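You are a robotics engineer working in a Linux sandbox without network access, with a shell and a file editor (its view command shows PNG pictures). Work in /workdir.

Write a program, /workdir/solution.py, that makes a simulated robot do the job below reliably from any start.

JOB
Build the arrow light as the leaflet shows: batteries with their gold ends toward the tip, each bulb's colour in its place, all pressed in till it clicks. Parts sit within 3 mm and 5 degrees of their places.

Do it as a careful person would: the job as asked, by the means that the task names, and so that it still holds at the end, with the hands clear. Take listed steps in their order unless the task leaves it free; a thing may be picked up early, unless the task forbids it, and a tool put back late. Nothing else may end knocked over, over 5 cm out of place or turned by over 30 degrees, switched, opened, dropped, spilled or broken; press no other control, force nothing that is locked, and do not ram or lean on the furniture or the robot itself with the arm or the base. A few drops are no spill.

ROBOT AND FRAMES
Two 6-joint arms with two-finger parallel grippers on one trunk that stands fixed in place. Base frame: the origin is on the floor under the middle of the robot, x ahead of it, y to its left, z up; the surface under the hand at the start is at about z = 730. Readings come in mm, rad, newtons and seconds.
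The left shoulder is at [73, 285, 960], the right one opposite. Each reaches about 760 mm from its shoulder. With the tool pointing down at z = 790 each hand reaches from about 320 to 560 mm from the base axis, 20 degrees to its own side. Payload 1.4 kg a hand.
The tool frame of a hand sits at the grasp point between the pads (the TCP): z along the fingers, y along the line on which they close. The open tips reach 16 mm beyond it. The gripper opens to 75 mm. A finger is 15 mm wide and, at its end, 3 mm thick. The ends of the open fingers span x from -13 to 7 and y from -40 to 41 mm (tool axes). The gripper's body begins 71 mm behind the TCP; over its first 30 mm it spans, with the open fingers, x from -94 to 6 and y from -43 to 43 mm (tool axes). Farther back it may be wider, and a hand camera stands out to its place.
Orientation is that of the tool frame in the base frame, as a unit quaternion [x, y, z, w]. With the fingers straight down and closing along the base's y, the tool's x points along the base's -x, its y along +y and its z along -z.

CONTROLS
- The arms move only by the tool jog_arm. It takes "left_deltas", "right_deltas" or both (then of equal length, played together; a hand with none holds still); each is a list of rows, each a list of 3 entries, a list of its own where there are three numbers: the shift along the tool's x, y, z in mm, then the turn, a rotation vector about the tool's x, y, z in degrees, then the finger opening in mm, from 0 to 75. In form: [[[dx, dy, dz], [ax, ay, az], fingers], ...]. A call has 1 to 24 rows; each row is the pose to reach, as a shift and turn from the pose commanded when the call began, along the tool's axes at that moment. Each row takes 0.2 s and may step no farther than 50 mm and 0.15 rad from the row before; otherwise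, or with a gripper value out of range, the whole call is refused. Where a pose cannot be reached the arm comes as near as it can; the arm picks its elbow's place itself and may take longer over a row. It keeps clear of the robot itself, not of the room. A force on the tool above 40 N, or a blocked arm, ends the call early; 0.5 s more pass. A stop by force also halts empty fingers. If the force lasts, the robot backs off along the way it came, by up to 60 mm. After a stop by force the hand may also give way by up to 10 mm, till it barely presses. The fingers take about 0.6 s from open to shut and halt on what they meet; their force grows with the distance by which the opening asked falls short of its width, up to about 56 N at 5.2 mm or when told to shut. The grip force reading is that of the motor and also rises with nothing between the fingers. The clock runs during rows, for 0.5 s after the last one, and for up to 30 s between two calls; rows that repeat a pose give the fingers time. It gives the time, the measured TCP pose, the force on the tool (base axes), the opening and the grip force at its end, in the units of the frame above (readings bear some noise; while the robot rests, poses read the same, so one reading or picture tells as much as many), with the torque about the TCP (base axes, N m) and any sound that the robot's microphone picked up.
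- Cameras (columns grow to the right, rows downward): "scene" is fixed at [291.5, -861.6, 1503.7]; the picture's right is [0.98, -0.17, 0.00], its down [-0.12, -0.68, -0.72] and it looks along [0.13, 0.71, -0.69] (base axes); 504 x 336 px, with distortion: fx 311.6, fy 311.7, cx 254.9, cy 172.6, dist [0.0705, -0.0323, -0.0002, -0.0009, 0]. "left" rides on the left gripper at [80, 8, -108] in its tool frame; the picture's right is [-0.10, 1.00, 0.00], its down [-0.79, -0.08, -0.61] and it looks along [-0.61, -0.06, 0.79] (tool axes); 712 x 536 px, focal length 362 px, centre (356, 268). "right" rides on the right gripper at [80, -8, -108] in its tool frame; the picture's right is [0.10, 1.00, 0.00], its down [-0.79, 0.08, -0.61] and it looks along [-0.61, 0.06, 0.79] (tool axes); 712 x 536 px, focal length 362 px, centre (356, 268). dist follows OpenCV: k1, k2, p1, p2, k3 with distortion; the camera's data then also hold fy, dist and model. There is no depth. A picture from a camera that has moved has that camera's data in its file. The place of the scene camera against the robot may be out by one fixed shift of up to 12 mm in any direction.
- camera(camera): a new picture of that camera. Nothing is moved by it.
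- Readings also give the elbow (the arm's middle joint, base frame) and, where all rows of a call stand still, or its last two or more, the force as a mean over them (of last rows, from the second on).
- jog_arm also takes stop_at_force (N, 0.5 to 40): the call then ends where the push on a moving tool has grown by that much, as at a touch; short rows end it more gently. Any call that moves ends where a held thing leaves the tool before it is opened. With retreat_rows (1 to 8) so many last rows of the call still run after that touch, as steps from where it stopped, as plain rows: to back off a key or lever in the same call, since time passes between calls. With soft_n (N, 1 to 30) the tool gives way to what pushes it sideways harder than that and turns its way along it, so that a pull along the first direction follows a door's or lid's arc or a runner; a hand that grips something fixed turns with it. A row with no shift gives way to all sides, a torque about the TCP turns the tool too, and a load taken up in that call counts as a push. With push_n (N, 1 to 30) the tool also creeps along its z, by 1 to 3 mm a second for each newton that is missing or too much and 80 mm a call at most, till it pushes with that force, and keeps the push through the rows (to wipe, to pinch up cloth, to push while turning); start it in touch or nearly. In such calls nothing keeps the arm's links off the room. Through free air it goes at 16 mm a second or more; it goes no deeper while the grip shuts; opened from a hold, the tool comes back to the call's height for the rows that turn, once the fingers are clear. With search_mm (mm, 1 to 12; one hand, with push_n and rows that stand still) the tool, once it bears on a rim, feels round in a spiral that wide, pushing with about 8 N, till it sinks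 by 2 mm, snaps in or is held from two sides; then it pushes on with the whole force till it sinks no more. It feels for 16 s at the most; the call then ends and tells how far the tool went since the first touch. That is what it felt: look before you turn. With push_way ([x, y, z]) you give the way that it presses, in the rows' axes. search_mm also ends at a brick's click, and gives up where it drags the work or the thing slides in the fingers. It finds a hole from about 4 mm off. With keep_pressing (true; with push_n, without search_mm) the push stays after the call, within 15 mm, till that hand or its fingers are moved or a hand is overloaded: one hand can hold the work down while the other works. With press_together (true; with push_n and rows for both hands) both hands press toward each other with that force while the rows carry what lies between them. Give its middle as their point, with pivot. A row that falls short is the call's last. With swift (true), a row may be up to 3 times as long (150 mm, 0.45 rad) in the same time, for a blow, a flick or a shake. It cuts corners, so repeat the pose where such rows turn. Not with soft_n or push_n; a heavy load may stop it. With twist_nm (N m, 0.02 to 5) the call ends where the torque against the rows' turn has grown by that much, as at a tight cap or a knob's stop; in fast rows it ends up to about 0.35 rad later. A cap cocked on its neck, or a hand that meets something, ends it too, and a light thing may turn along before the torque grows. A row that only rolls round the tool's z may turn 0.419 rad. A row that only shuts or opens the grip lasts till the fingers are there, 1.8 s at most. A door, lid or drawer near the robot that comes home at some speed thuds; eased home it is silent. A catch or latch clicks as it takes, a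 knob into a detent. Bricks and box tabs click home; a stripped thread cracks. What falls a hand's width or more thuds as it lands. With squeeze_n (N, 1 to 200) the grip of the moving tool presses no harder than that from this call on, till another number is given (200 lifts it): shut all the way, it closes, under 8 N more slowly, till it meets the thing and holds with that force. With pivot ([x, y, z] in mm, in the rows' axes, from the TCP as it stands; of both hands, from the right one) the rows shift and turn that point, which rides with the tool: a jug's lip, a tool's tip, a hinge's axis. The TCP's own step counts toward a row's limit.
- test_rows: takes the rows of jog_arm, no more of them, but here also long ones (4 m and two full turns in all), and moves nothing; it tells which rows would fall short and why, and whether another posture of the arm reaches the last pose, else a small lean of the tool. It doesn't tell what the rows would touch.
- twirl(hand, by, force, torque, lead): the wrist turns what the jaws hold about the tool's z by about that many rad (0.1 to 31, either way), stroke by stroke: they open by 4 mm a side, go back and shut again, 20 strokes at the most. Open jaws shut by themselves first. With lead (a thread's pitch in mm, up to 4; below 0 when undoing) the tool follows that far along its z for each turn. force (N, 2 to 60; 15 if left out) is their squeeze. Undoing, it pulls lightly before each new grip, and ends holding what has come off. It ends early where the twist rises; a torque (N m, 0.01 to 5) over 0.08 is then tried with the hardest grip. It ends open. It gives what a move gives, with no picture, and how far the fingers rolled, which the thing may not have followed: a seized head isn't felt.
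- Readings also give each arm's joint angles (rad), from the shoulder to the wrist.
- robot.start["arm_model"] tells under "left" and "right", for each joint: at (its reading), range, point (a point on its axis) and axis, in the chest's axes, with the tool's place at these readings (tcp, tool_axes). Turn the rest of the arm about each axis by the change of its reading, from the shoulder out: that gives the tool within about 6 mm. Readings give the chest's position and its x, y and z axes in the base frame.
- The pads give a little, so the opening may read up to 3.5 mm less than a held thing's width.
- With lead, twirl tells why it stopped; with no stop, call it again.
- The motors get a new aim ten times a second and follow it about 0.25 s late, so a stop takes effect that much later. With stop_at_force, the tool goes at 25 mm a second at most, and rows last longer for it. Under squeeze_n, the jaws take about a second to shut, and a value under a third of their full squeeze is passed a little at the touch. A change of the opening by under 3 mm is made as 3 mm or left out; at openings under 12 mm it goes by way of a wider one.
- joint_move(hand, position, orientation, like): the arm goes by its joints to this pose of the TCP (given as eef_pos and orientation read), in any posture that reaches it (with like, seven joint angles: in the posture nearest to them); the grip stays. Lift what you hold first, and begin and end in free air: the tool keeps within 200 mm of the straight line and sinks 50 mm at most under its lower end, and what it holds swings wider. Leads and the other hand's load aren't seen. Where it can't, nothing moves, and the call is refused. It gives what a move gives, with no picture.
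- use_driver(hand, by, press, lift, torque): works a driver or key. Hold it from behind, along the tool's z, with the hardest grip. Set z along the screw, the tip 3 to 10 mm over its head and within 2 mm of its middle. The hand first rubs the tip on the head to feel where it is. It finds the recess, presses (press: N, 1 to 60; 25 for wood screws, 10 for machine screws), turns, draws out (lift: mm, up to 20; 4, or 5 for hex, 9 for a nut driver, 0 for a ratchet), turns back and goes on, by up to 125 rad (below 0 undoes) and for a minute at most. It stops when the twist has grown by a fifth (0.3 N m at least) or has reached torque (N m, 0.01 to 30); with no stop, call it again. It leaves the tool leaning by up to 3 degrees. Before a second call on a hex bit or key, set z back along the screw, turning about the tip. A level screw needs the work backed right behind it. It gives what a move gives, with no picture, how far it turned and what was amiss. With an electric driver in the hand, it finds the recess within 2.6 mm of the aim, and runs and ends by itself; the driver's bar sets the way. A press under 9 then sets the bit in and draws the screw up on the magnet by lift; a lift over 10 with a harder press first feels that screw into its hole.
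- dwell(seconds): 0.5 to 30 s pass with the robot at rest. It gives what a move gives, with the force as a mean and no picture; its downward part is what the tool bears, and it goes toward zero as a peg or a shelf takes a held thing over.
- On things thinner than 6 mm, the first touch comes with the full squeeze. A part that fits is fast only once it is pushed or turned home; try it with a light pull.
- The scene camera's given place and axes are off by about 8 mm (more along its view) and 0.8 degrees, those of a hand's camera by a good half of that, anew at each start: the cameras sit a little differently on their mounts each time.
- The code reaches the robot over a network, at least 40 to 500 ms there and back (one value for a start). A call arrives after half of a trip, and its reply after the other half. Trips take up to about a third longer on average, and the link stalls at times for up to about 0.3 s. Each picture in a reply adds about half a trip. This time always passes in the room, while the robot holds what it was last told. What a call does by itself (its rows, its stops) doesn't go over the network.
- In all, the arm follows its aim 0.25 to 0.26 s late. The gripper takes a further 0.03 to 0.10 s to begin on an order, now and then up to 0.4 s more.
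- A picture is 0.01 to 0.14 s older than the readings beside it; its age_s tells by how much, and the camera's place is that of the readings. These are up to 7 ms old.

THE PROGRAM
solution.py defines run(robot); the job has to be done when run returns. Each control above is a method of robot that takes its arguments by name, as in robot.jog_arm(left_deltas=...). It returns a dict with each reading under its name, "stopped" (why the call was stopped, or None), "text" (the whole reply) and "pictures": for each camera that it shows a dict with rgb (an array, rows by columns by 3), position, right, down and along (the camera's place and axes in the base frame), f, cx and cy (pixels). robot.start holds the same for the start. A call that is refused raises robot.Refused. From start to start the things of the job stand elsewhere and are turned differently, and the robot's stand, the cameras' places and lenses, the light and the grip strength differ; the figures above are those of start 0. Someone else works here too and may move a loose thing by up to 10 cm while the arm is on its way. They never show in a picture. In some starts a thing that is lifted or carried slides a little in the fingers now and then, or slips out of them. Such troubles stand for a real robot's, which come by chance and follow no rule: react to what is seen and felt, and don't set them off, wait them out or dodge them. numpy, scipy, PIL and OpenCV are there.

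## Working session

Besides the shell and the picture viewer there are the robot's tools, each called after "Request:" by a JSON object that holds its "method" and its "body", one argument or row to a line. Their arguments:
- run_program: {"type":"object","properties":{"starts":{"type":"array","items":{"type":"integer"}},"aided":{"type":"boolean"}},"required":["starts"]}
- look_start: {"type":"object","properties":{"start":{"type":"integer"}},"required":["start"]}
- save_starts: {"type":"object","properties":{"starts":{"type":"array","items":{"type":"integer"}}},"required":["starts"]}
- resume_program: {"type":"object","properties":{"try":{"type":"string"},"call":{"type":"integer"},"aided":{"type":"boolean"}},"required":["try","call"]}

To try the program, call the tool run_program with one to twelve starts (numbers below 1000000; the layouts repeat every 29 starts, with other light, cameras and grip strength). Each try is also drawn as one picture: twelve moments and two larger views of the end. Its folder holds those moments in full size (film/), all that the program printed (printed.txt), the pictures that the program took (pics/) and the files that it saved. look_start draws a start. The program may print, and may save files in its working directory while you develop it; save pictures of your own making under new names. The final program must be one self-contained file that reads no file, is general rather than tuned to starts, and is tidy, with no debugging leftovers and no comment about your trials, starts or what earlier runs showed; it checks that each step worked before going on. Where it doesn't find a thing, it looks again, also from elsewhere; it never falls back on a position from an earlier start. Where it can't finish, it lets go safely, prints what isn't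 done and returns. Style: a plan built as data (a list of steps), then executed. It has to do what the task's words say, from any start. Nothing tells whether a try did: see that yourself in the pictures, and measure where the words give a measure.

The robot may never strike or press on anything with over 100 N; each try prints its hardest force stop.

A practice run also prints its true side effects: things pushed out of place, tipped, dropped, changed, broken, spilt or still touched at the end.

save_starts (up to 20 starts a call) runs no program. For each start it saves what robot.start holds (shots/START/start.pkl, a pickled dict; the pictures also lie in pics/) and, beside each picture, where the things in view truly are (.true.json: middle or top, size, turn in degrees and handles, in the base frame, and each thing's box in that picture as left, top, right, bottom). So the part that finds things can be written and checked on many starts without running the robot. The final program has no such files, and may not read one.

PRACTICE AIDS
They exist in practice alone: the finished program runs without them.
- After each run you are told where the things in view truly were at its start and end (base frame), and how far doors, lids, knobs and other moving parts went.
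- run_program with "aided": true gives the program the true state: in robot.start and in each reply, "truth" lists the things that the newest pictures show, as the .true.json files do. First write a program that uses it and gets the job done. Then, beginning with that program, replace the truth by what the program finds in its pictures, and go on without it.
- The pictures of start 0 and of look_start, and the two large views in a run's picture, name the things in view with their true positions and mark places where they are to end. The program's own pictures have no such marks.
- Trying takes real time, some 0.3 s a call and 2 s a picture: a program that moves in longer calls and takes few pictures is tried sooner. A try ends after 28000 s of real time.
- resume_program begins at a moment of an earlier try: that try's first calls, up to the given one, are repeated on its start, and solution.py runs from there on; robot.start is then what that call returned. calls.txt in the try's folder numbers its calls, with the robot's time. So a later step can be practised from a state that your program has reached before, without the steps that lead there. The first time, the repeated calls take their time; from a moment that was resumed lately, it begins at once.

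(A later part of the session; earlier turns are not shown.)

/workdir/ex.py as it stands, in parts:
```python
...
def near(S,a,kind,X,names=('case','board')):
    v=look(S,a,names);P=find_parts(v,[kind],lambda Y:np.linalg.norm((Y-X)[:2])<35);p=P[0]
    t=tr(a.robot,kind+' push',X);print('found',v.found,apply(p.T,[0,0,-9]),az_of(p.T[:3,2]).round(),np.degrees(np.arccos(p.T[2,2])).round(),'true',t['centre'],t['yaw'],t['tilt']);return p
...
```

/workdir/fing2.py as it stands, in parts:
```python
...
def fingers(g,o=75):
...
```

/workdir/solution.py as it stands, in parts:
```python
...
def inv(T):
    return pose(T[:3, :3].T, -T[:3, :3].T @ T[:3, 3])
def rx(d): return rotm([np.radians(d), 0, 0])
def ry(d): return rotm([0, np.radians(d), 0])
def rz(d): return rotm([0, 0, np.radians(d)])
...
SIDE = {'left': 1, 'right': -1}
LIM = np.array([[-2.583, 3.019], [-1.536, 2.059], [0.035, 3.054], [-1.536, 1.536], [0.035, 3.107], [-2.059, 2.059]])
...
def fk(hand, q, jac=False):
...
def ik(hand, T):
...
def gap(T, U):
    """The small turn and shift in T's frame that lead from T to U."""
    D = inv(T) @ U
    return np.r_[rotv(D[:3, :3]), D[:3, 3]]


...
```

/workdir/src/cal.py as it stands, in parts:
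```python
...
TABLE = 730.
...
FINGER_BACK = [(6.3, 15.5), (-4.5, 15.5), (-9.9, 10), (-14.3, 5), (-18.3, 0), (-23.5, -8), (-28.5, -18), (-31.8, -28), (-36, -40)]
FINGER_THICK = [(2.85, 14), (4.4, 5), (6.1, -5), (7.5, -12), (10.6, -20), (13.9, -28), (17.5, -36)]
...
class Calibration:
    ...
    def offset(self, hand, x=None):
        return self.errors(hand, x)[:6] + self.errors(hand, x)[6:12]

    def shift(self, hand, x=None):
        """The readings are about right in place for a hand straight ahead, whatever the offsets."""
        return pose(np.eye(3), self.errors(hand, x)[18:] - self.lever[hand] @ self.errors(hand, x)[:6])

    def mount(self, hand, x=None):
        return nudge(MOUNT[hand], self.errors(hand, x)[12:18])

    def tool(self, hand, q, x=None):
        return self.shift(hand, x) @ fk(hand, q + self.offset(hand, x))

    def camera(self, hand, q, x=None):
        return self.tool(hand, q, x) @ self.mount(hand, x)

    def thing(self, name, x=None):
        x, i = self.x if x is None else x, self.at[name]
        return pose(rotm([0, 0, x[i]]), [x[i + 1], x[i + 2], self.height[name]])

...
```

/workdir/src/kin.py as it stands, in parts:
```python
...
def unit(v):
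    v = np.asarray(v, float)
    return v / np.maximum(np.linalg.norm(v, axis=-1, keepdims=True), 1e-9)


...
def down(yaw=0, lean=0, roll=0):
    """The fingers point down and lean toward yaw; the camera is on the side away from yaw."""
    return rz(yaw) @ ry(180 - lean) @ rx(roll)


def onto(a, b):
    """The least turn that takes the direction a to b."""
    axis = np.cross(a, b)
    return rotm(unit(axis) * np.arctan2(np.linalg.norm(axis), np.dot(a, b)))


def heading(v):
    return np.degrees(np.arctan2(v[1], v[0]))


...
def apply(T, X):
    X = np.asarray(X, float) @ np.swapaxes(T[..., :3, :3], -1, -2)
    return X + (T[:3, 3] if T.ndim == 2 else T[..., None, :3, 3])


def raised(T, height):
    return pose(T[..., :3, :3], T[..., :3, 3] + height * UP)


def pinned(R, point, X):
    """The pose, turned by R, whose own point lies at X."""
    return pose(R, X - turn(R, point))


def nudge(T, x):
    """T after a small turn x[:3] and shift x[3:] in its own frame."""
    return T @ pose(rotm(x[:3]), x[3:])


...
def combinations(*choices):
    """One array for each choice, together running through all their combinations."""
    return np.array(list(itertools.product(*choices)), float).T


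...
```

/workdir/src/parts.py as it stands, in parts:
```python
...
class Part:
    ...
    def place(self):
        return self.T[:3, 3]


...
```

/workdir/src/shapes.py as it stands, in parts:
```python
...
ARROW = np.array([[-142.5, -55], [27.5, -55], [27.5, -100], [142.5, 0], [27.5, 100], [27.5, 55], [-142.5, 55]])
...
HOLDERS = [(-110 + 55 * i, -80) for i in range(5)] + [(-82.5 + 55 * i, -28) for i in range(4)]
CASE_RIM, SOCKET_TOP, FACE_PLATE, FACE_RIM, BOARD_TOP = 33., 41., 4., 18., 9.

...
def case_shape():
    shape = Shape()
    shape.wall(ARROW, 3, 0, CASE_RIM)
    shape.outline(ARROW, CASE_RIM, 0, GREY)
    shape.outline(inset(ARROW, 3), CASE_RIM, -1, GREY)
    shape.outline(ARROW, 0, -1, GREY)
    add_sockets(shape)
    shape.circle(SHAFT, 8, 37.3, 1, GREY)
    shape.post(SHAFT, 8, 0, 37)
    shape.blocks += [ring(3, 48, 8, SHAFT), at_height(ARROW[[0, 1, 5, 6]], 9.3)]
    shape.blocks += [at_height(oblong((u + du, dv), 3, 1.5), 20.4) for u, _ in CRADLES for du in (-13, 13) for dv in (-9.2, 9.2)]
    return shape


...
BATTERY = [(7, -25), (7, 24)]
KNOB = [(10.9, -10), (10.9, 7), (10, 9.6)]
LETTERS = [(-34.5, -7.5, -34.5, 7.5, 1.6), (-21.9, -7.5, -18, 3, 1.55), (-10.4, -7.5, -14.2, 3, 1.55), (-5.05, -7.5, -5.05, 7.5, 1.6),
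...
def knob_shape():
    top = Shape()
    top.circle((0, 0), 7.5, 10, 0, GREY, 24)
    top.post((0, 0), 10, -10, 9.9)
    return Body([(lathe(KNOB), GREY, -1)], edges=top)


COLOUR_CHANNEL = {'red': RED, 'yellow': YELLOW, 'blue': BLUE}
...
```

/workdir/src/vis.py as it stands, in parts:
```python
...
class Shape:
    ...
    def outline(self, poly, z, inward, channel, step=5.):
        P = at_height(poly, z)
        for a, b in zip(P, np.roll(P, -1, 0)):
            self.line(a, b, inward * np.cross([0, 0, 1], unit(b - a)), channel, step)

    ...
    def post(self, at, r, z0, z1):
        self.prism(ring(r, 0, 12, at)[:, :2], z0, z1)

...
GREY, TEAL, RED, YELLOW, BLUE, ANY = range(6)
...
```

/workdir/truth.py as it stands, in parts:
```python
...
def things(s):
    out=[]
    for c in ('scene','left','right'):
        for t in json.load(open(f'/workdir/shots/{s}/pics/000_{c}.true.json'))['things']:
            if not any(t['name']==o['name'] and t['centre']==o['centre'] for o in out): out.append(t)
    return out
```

```bash
cd /workdir && cat > src/arm.py <<'E'
# ---------------------------------------------------------------- moving an arm

STIFFNESS = np.array([80., 80, 80, 10, 10, 10])
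LAG = np.array([8., 20, 15, 22, 17, 14]) / 1000
HAND = np.array([(x, s * y, z) for s in (-1, 1) for x, y, z in
                 [(0, 24, 16), (-96, 50, -68), (10, 66, -66), (-96, 60, -190), (78, 32, -80), (114, 32, -108), (100, 32, -140)]])
CLEAR = TABLE + 90
STAND_FRONT, STAND_UNDER, STAND_TOP, LEAFLET = 182., 815., 925., 680.
REST = {'left': pose(down(40), [230, 470, 960]), 'right': pose(down(-40), [230, -470, 960])}


class Failed(Exception):
    """A move or a step did not work out."""


def camera_pose(picture):
    axes = np.array([picture['right'], picture['down'], picture['along']]).T
    return pose(Rot.from_matrix(axes).as_matrix(), picture['position'])


def in_room(T, floor=TABLE - 20):
    """Whether the hand is above floor, off the robot's stand and short of the leaflet."""
    x, y, z = np.moveaxis(apply(T, HAND), -1, 0)
    return ((z > floor) & ((x > STAND_FRONT) | (z > STAND_TOP)) & ((x < LEAFLET) | (y < -200))).all(-1)


class Arm:
    """Drives one soft arm by joint angles, leading each joint by the lag that friction causes."""

    def __init__(self, robot, hand, calibration):
        self.robot, self.hand, self.cal = robot, hand, calibration
        self.opening, self.aim, self.sure, self.clicks = 75., None, False, 0
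        self.bear()
        self.take(robot.start)
        self.bracket = inv(fk(hand, self.q)) @ camera_pose(robot.start['pictures'][hand])

    def bear(self, points=(), weight=0., centre=(0, 0, 0)):
        """Notes what the hand carries, in the tool's frame."""
        self.bulk, self.burden = np.vstack([HAND, *points]), (weight, centre)

    def take(self, reply):
        self.reply = reply
        self.clicks += 'snap' in str(reply.get('heard'))
        read = pose(Rot.from_quat(reply[self.hand + '_orientation']).as_matrix(), reply[self.hand + '_eef_pos'])
        self.q = ik(self.hand, read)
        self.width, self.force = reply[self.hand + '_gripper_width'], np.array(reply[self.hand + '_ft_force'])

    def picture(self):
        """Takes a picture; its camera's place is also the freshest reading of the joints."""
        picture = self.robot.camera(camera=self.hand)['pictures'][self.hand]
        self.q = ik(self.hand, camera_pose(picture) @ inv(self.bracket))
        return picture, self.q, self.width

    def at(self, q):
        return self.cal.tool(self.hand, q)

    @property
    def pose(self):
        return self.at(self.q)

    def joints(self, T):
        """The joint readings that put the tool at T."""
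        return ik(self.hand, inv(self.cal.shift(self.hand)) @ T) - self.cal.offset(self.hand)

    def margin(self, T):
        """How far the joints are from their limits, and the elbow from straight, with the tool at T."""
        q = self.joints(T)
        return np.minimum(np.minimum(q - LIM[:, 0], LIM[:, 1] - q).min(-1), q[..., 2] - .45)

    def sync(self, q=None):
        """Tells the arm an absolute aim, from which later rows count."""
        q = np.clip(self.q if q is None else q, LIM[:, 0] + .06, LIM[:, 1] - .06)
        T = fk(self.hand, q)
        try:
            self.take(self.robot.joint_move(hand=self.hand, position=T[:3, 3].tolist(), like=np.insert(q, 2, 0).tolist(),
                                            orientation=Rot.from_matrix(T[:3, :3]).as_quat().tolist()))
        except self.robot.Refused:
            self.aim = self.q if self.aim is None else self.aim
            return False
        self.aim, self.sure = (self.q, False) if self.reply['stopped'] else (q, True)
        return self.sure

    def jog(self, steps, **options):
        """Sends rows of turns and shifts; gives why the arm did not get to their end, or None."""
        rows = [[s[3:].tolist(), np.degrees(s[:3]).tolist(), float(self.opening)] for s in steps]
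        try:
            self.take(self.robot.jog_arm(**{self.hand + '_deltas': rows}, **options))
        except self.robot.Refused as refusal:
            return str(refusal)
        return self.reply['stopped'] or ('out of reach' if 'out of reach' in self.reply['text'] else None)

    def play(self, aims):
        """Goes through the joint aims; gives why the arm did not get to their end, or None."""
        path, last = [], self.aim
        for q in aims:
            q = np.clip(q, LIM[:, 0] + .055, LIM[:, 1] - .055)
            step = gap(fk(self.hand, last), fk(self.hand, q))
            n = int(max(np.linalg.norm(step[:3]) / .135, np.linalg.norm(step[3:]) / 44)) + 1
            path += [last + (q - last) * (i + 1) / n for i in range(n)]
            last = q
        while path:
            part, path = path[:24], path[24:]
            trouble = self.jog([gap(fk(self.hand, self.aim), fk(self.hand, q)) for q in part])
            if trouble:
                self.aim, self.sure = self.q, False
                return trouble
            self.aim = part[-1]
        return None

    def follow(self, path, hold=1):
        """Follows joint angles, each joint led in the way that it moves."""
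        aims, last, way = [], self.q, np.zeros(6)
        for q in path:
            way = np.where(np.abs(q - last) > 4e-4, np.sign(q - last), way)
            aims.append(q + LAG * way + self.sag(q))
            last = q
        return self.play(aims + aims[-1:] * hold)

    def line(self, start, end, step):
        """Joint angles along the straight way between two poses of the tool."""
        d = gap(start, end)
        n = int(max(np.linalg.norm(d[3:]), np.linalg.norm(d[:3]) * 220) / step) + 1
        way = np.array([nudge(start, d * (i + 1) / n) for i in range(n)])
        if self.margin(way).min() < -.1:
            raise Failed('out of reach')
        return list(self.joints(way))

    def move(self, T, step=20.):
        """Goes straight to T, step mm a row."""
        trouble = self.follow(self.line(self.pose, T, step), 2)
        if trouble:
            raise Failed(trouble)

    def above(self, q):
        """q, or the joint angles nearby at which the hand and its load clear all things."""
        T = self.at(q)
        x, _, z = apply(T, self.bulk).T
        lack = (np.interp(x, [STAND_FRONT - 22, STAND_FRONT], [STAND_TOP, CLEAR]) - z).max()
        if lack <= 0:
            return q
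        inward = unit([60 - T[0, 3], 300 * SIDE[self.hand] - T[1, 3], 0])
        choices = pose(T[:3, :3], T[:3, 3] + lack * UP + np.outer([0, 10, 20, 40, 60], inward))
        return self.joints(choices[np.minimum(self.margin(choices), .03).argmax()])

    def travel(self, T):
        """Goes up, across and down to T."""
        if self.margin(T) < .02:
            raise Failed('out of reach')
        if not self.sure:
            if self.aim is not None:
                self.play([self.above(self.q)])
            self.sync()
        goal = self.joints(T)
        a, b = self.above(self.q), self.above(goal)
        n = int(max(np.abs(b - a) / [.085, .1, .1, .12, .12, .12])) + 1
        rise = [] if a is self.q else self.line(self.pose, self.at(a), 25)
        fall = [] if b is goal else self.line(self.at(b), T, 20)
        trouble = self.follow(rise + [self.above(a + (b - a) * (i + 1) / n) for i in range(n)] + fall)
        if trouble == 'out of reach' and self.sync(b):
            trouble = self.follow(self.line(self.pose, T, 20))
        if trouble:
            raise Failed(trouble)
        self.sync(self.aim)

    def grip(self, opening):
        self.opening = opening
        self.play([self.aim] * 4)

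    def load(self, force, point, q):
        """The lead of the joints that pushes down with force at a point of the tool."""
        T, J = fk(self.hand, q + self.cal.offset(self.hand), True)
        return J.T @ np.r_[-UP, np.cross(T[:3, :3] @ point, -UP)] * force / 1000 / STIFFNESS

    def sag(self, q):
        """The lead that bears what the hand carries."""
        return -self.load(*self.burden, q)

    def press(self, T, point, force):
        """Presses down with a point of the tool, on the vertical through the pose T."""
        T = raised(T, self.pose[2, 3] - T[2, 3])
        q, lower = self.joints(T), self.joints(raised(T, -2))
        return self.play([q + self.load(force, point, q) + self.sag(q) + .8 * LAG * np.sign(lower - q)] * 3)

    def push(self, force, **search):
        """Lets the robot's own force control push down, and feel round for a hole if so told."""
        way = fk(self.hand, self.q + self.cal.offset(self.hand))[:3, :3].T @ -UP
        self.jog(np.zeros((3, 6)), push_n=force, push_way=way.tolist(), **search)
        self.aim, self.sure = self.q, False

    def ease(self):
        """Stops pressing."""
        if self.sure:
            self.play([self.q + self.sag(self.q)] * 2)
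        else:
            self.sync(self.q + self.sag(self.q))

    def viewpoint(self, target, distance, spin=None, unlike=None):
        """A tool pose from which the camera sees target ahead of the fingers.

        spin is the wanted turn of the hand, unlike a direction of view from which to keep away."""
        target = np.asarray(target, float)
        lean, roll, twist, far = combinations((-10, 0, 10, 20, 30, 40, 50), (-15, 0, 15), range(-90, 91, 30), (1, 1.25, 1.6))
        R = rz(heading(target[:2] - [60, 300 * SIDE[self.hand]])) @ ry(-lean) @ rx(roll) @ down(twist)
        sight = ry(-19)[:, 2]
        T = pinned(R, self.cal.mount(self.hand)[:3, 3] + np.outer(far * distance, sight), target)
        cost = 3 * np.arccos(-(R @ sight)[:, 2]) ** 2 + 4 * (far - 1) + .25 * np.abs(self.joints(T) - self.q).max(1)
        cost += 0 if spin is None else np.abs(twist - spin) / 30
        cost += 0 if unlike is None else 8 * np.maximum(0, .5 - np.arccos(np.minimum(1, R @ sight @ unlike)))
        cost[(self.margin(T) < .16) | ~in_room(T) | (apply(T, self.bulk)[..., 2].min(1) < CLEAR - 5)] = np.inf
        if np.isinf(cost.min()):
            raise Failed('no place to look from')
        return T[cost.argmin()]
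E
python3 - <<'E'
s=open('/workdir/src/shapes.py').read()
s=s.replace("33., 41., 4., 18., 9.","34., 42., 4., 18., 9.").replace("shape.outline(ARROW, 0, -1, GREY)","shape.outline(ARROW, .8, -1, GREY)").replace("SHAFT, 8, 37.3","SHAFT, 8, 38.3").replace("SHAFT, 8, 0, 37)","SHAFT, 8, 0, 38)").replace("9.3)]","10)]").replace("20.4)","21.4)")
s=s.replace("KNOB = [(10.9, -10), (10.9, 7), (10, 9.6)]","KNOB = [(10.55, -10), (10.55, 7), (9.7, 9.6)]").replace("7.5, 10, 0, GREY, 24","7.3, 10, 0, GREY, 24").replace("top.post((0, 0), 10,","top.post((0, 0), 9.7,")
open('/workdir/src/shapes.py','w').write(s)
E
cat > src/plan.py <<'E'
# ---------------------------------------------------------------- planning grasps and places

def box_faces(low, high, step):
    axes = [np.linspace(a, b, int((b - a) / step) + 2) for a, b in zip(low, high)]
    P = np.stack(np.meshgrid(*axes), -1).reshape(-1, 3)
    return P[((P == low) | (P == high)).any(1)]


def finger_points():
    """Points on one finger, whose inner face is at y = 0."""
    back, thick = np.array(FINGER_BACK + [(-45, -62)])[:0:-1], np.array(FINGER_THICK + [(30, -62)])[::-1]
    return np.array([(x, y, z) for z in (15.5, 13, 10, 6, 2, -3, -8, -14, -20, -28, -36, -44, -52, -60)
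                     for x in np.linspace(np.interp(z, back[:, 1], back[:, 0]), 6.3, 5)
                     for y in (0, np.interp(z, thick[:, 1], thick[:, 0]))])


FINGER = finger_points()
PALM = np.vstack([box_faces((-97, -52, -130), (10, 52, -68), 14), box_faces((-20, -68, -100), (10, 68, -62), 14),
                  box_faces((70, -32, -125), (104, 32, -86), 14), HAND[HAND[:, 2] < 0]])


def hand_points(opening):
    finger = FINGER + [0, opening / 2, 0]
    return np.vstack([finger, finger * [1, -1, 1], PALM])


class Ground:
    """The heights of things that lie on the table, given as (blocks, pose)."""

    CELL, CORNER, MARGINS = 1.5, np.array([60., -900.]), (0, 1.5, 3, 4.5, 6, 9, 15)

    def __init__(self, things):
        heights = np.full((600, 1200), TABLE, np.float32)
        blocks = [apply(T, block) for blocks, T in things for block in blocks]
        for X in sorted(blocks, key=lambda X: X[:, 2].max()):
            cells = np.round((X[:, :2] - self.CORNER)[:, ::-1] / self.CELL * 8).astype(np.int32)
            cv2.fillConvexPoly(heights, cv2.convexHull(cells), float(X[:, 2].max()), shift=3)
        sizes = [2 * round(margin / self.CELL) + 1 for margin in self.MARGINS]
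        self.layers = np.array([cv2.dilate(heights, cv2.getStructuringElement(cv2.MORPH_ELLIPSE, (n, n))) for n in sizes])

    def heights(self, X):
        """For each margin, the greatest height within it of each point."""
        i = np.clip(np.round((np.asarray(X)[..., :2] - self.CORNER) / self.CELL).astype(int), 0, [599, 1199])
        return self.layers[:, i[..., 0], i[..., 1]]

    def room(self, X):
        """How far the points may stray sideways and still be above everything; -1 if they are not."""
        free = (X[:, 2] > self.heights(X) + 1).all(1).sum()
        return self.MARGINS[free - 1] if free else -1


Hold = namedtuple('Hold', 'point closing width opening depths skews rolls cost', defaults=((0,), (0,), 0))
Hold.__doc__ = """A way to hold a thing. point and closing are in its own frame; a thing that is round about its z
and held across has no closing. depths tell where on the fingers the point may lie."""
Grasp = namedtuple('Grasp', 'hold tool cost')
BULB_HOLDS = [Hold((0, 0, 0), None, 25.7, 38, (6, 8, 10), (0, -15, 15, -30, 30), (0, -10, 10, -20, 20)),
              Hold((0, 0, -9), UP, 47, 62, (8, 10, 12), cost=6)]
HOLDS = {
    'case': [Hold((-14.5, v, 30), None, 19, 28, (2, 5)) for v in (33, -33)],
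    'face': [Hold((u, v, 13), (0, 1, 0), 3, 16, (10,), cost=abs(u + 10) / 15) for u in (-10, 5, -30, -55) for v in (53.5, -53.5)],
    'battery': [Hold((0, 0, 0), None, 14, 27, (9.5, 11, 12.5), (0, -10, 10), (0, -8, 8)),
                Hold((0, 0, 0), UP, 50, 64, (8, 10, 12), cost=4)],
    'plaque': [Hold((u, 0, 0), (0, 1, 0), 28, 42, (10, 12, 14), (0, -8, 8), (0, -8, 8), abs(u) / 12) for u in (0, -18, 18, -36, 36)],
    'knob': [Hold((0, 0, 0), None, 21, 34, (9, 11, 7))],
    **{kind: BULB_HOLDS for kind in COLOUR_CHANNEL}}
PAD_MIDDLE = -2.
LEANS = (-42, -38, -34, -28, -20, -10, -5, 0, 5, 10, 20, 28, 36, 44, 50)


def grasps(kind, P):
    """For each hold on a thing at P: the hold, the tool's poses and their costs."""
    for hold in HOLDS[kind]:
        standing = hold.closing is None and P[2, 2] > .8
        if hold.closing is UP and abs(P[2, 2]) > .5:
            continue
        y = np.array([0., 1, 0]) if standing else unit(np.cross(UP, P[:3, 2])) if hold.closing is None else P[:3, :3] @ hold.closing
        x = unit(np.cross(y, UP))
        flip, skew, lean, roll, depth = combinations(range(0, 360, 15 if standing else 180), (0,) if standing else hold.skews,
                                                     LEANS, (0,) if standing else hold.rolls, hold.depths)
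        R = np.c_[x, y, np.cross(x, y)] @ down(flip + skew, lean, roll)
        tools = pinned(R, np.outer(depth, UP) + [PAD_MIDDLE, 0, 0], apply(P, hold.point))
        yield hold, tools, hold.cost + (skew / 15) ** 2 + (roll / 9) ** 2 + (lean / 32) ** 2 + np.abs(depth - hold.depths[0]) / 2


def pinched(hold, G):
    """The thing's pose in the tool, G, once the pads have centred it and turned it flat to themselves."""
    y, axis = np.array([0., 1, 0]), G[:3, 2]
    closing = unit(y - axis * axis[1]) if hold.closing is None else G[:3, :3] @ hold.closing
    R = G[:3, :3] if hold is BULB_HOLDS[0] else onto(closing * np.sign(closing[1]), y) @ G[:3, :3]
    return pinned(R, hold.point, apply(G, hold.point) * [1, 0, 1])


def strain(arm, tools, rise=30):
    """A cost for the joints' nearness to their limits at and above the poses; infinite out of reach."""
    margin = np.minimum(arm.margin(tools), arm.margin(raised(tools, rise)))
    return np.where((margin > .09) & in_room(tools), 3 * np.clip(1 - margin / .4, 0, 1) ** 2, np.inf)


def feasible(arm, ground, tools, cost, opening, rise=30, least=1.5):
    """The poses that the arm reaches with room for its hand, as (cost, pose), about the cheapest first."""
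    cost, points = cost + strain(arm, tools, rise), hand_points(opening)
    for i in np.argsort(cost)[:np.isfinite(cost).sum()]:
        room = ground.room(apply(tools[i], points))
        if room >= least:
            yield cost[i] + 6 / max(room, 1), tools[i]


def cheapest(options, among=25):
    """The cheapest of the first few options, which begin with their cost; None if there are none."""
    return min(itertools.islice(options, among), key=lambda option: option[0], default=None)


def placings(kind, P, G):
    """The tool's poses, with their costs, that put a thing held as G at P or as good as."""
    spins = np.arange(0, 360, 6) if kind in ROUND else np.zeros(1)
    tools = P @ pose(rz(spins)) @ inv(G)
    return tools, 12 * tools[:, 2, 1] ** 2 + 4 * (1 + tools[:, 2, 2])


def suits(kind, G):
    """Whether a part that is held as G can go into its place."""
    x, y, z = -G[..., 0, 2], -G[..., 1, 2], -G[..., 2, 2]
    if kind == 'battery':
        return (np.abs(y) < .1) & (np.abs(z) < .22)
    slant = np.degrees(np.arctan2(x, z))
    if kind in COLOUR_CHANNEL:
        return (np.abs(y) < .2) & (slant > 22) & (slant < 48)
    return (np.abs(y) < .2) & (np.abs(slant) < (50 if kind == 'knob' else 30))


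ROUND = ('battery', 'knob', *COLOUR_CHANNEL)
LYING = {'battery': pose(ry(90), (0, 0, 7)), 'plaque': pose(p=(0, 0, 7)), 'knob': pose(p=(0, 0, 10)),
         **{kind: pose(ry(75), (0, 0, 12.9)) for kind in COLOUR_CHANNEL}}


def carry_ways(P, Q, height):
    """Both ways round for a large flat thing from P to Q at that height; it turns where nothing is near."""
    first, last = heading(P[:2, 0]), heading(Q[:2, 0])
    short = (last - first + 180) % 360 - 180
    for swing in (short, short - 360 * np.sign(short)):
        a, b = ([np.clip(T[0, 3], 345, 520) if abs(swing) > 8 else T[0, 3], T[1, 3]] for T in (P, Q))
        keys = np.array([[*P[:2, 3], 0], [*a, 0], [*b, swing], [*Q[:2, 3], swing]])
        run = np.r_[0, np.cumsum(np.linalg.norm(np.diff(keys, axis=0) * [1, 1, 4], axis=1) + 1e-6)]
        x, y, yaw = (np.interp(np.linspace(0, run[-1], int(run[-1] / 22) + 2), run, key) for key in keys.T)
        yield pose(rz(first + yaw), np.c_[x, y, np.full(len(x), height)])


def reaches_along(arm, tools):
    """Whether the arm can follow the poses without a jump."""
    return arm.margin(tools).min() > .07 and np.abs(np.diff(arm.joints(tools), axis=0)).max() < .6
E
```

```text
(no output)
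```

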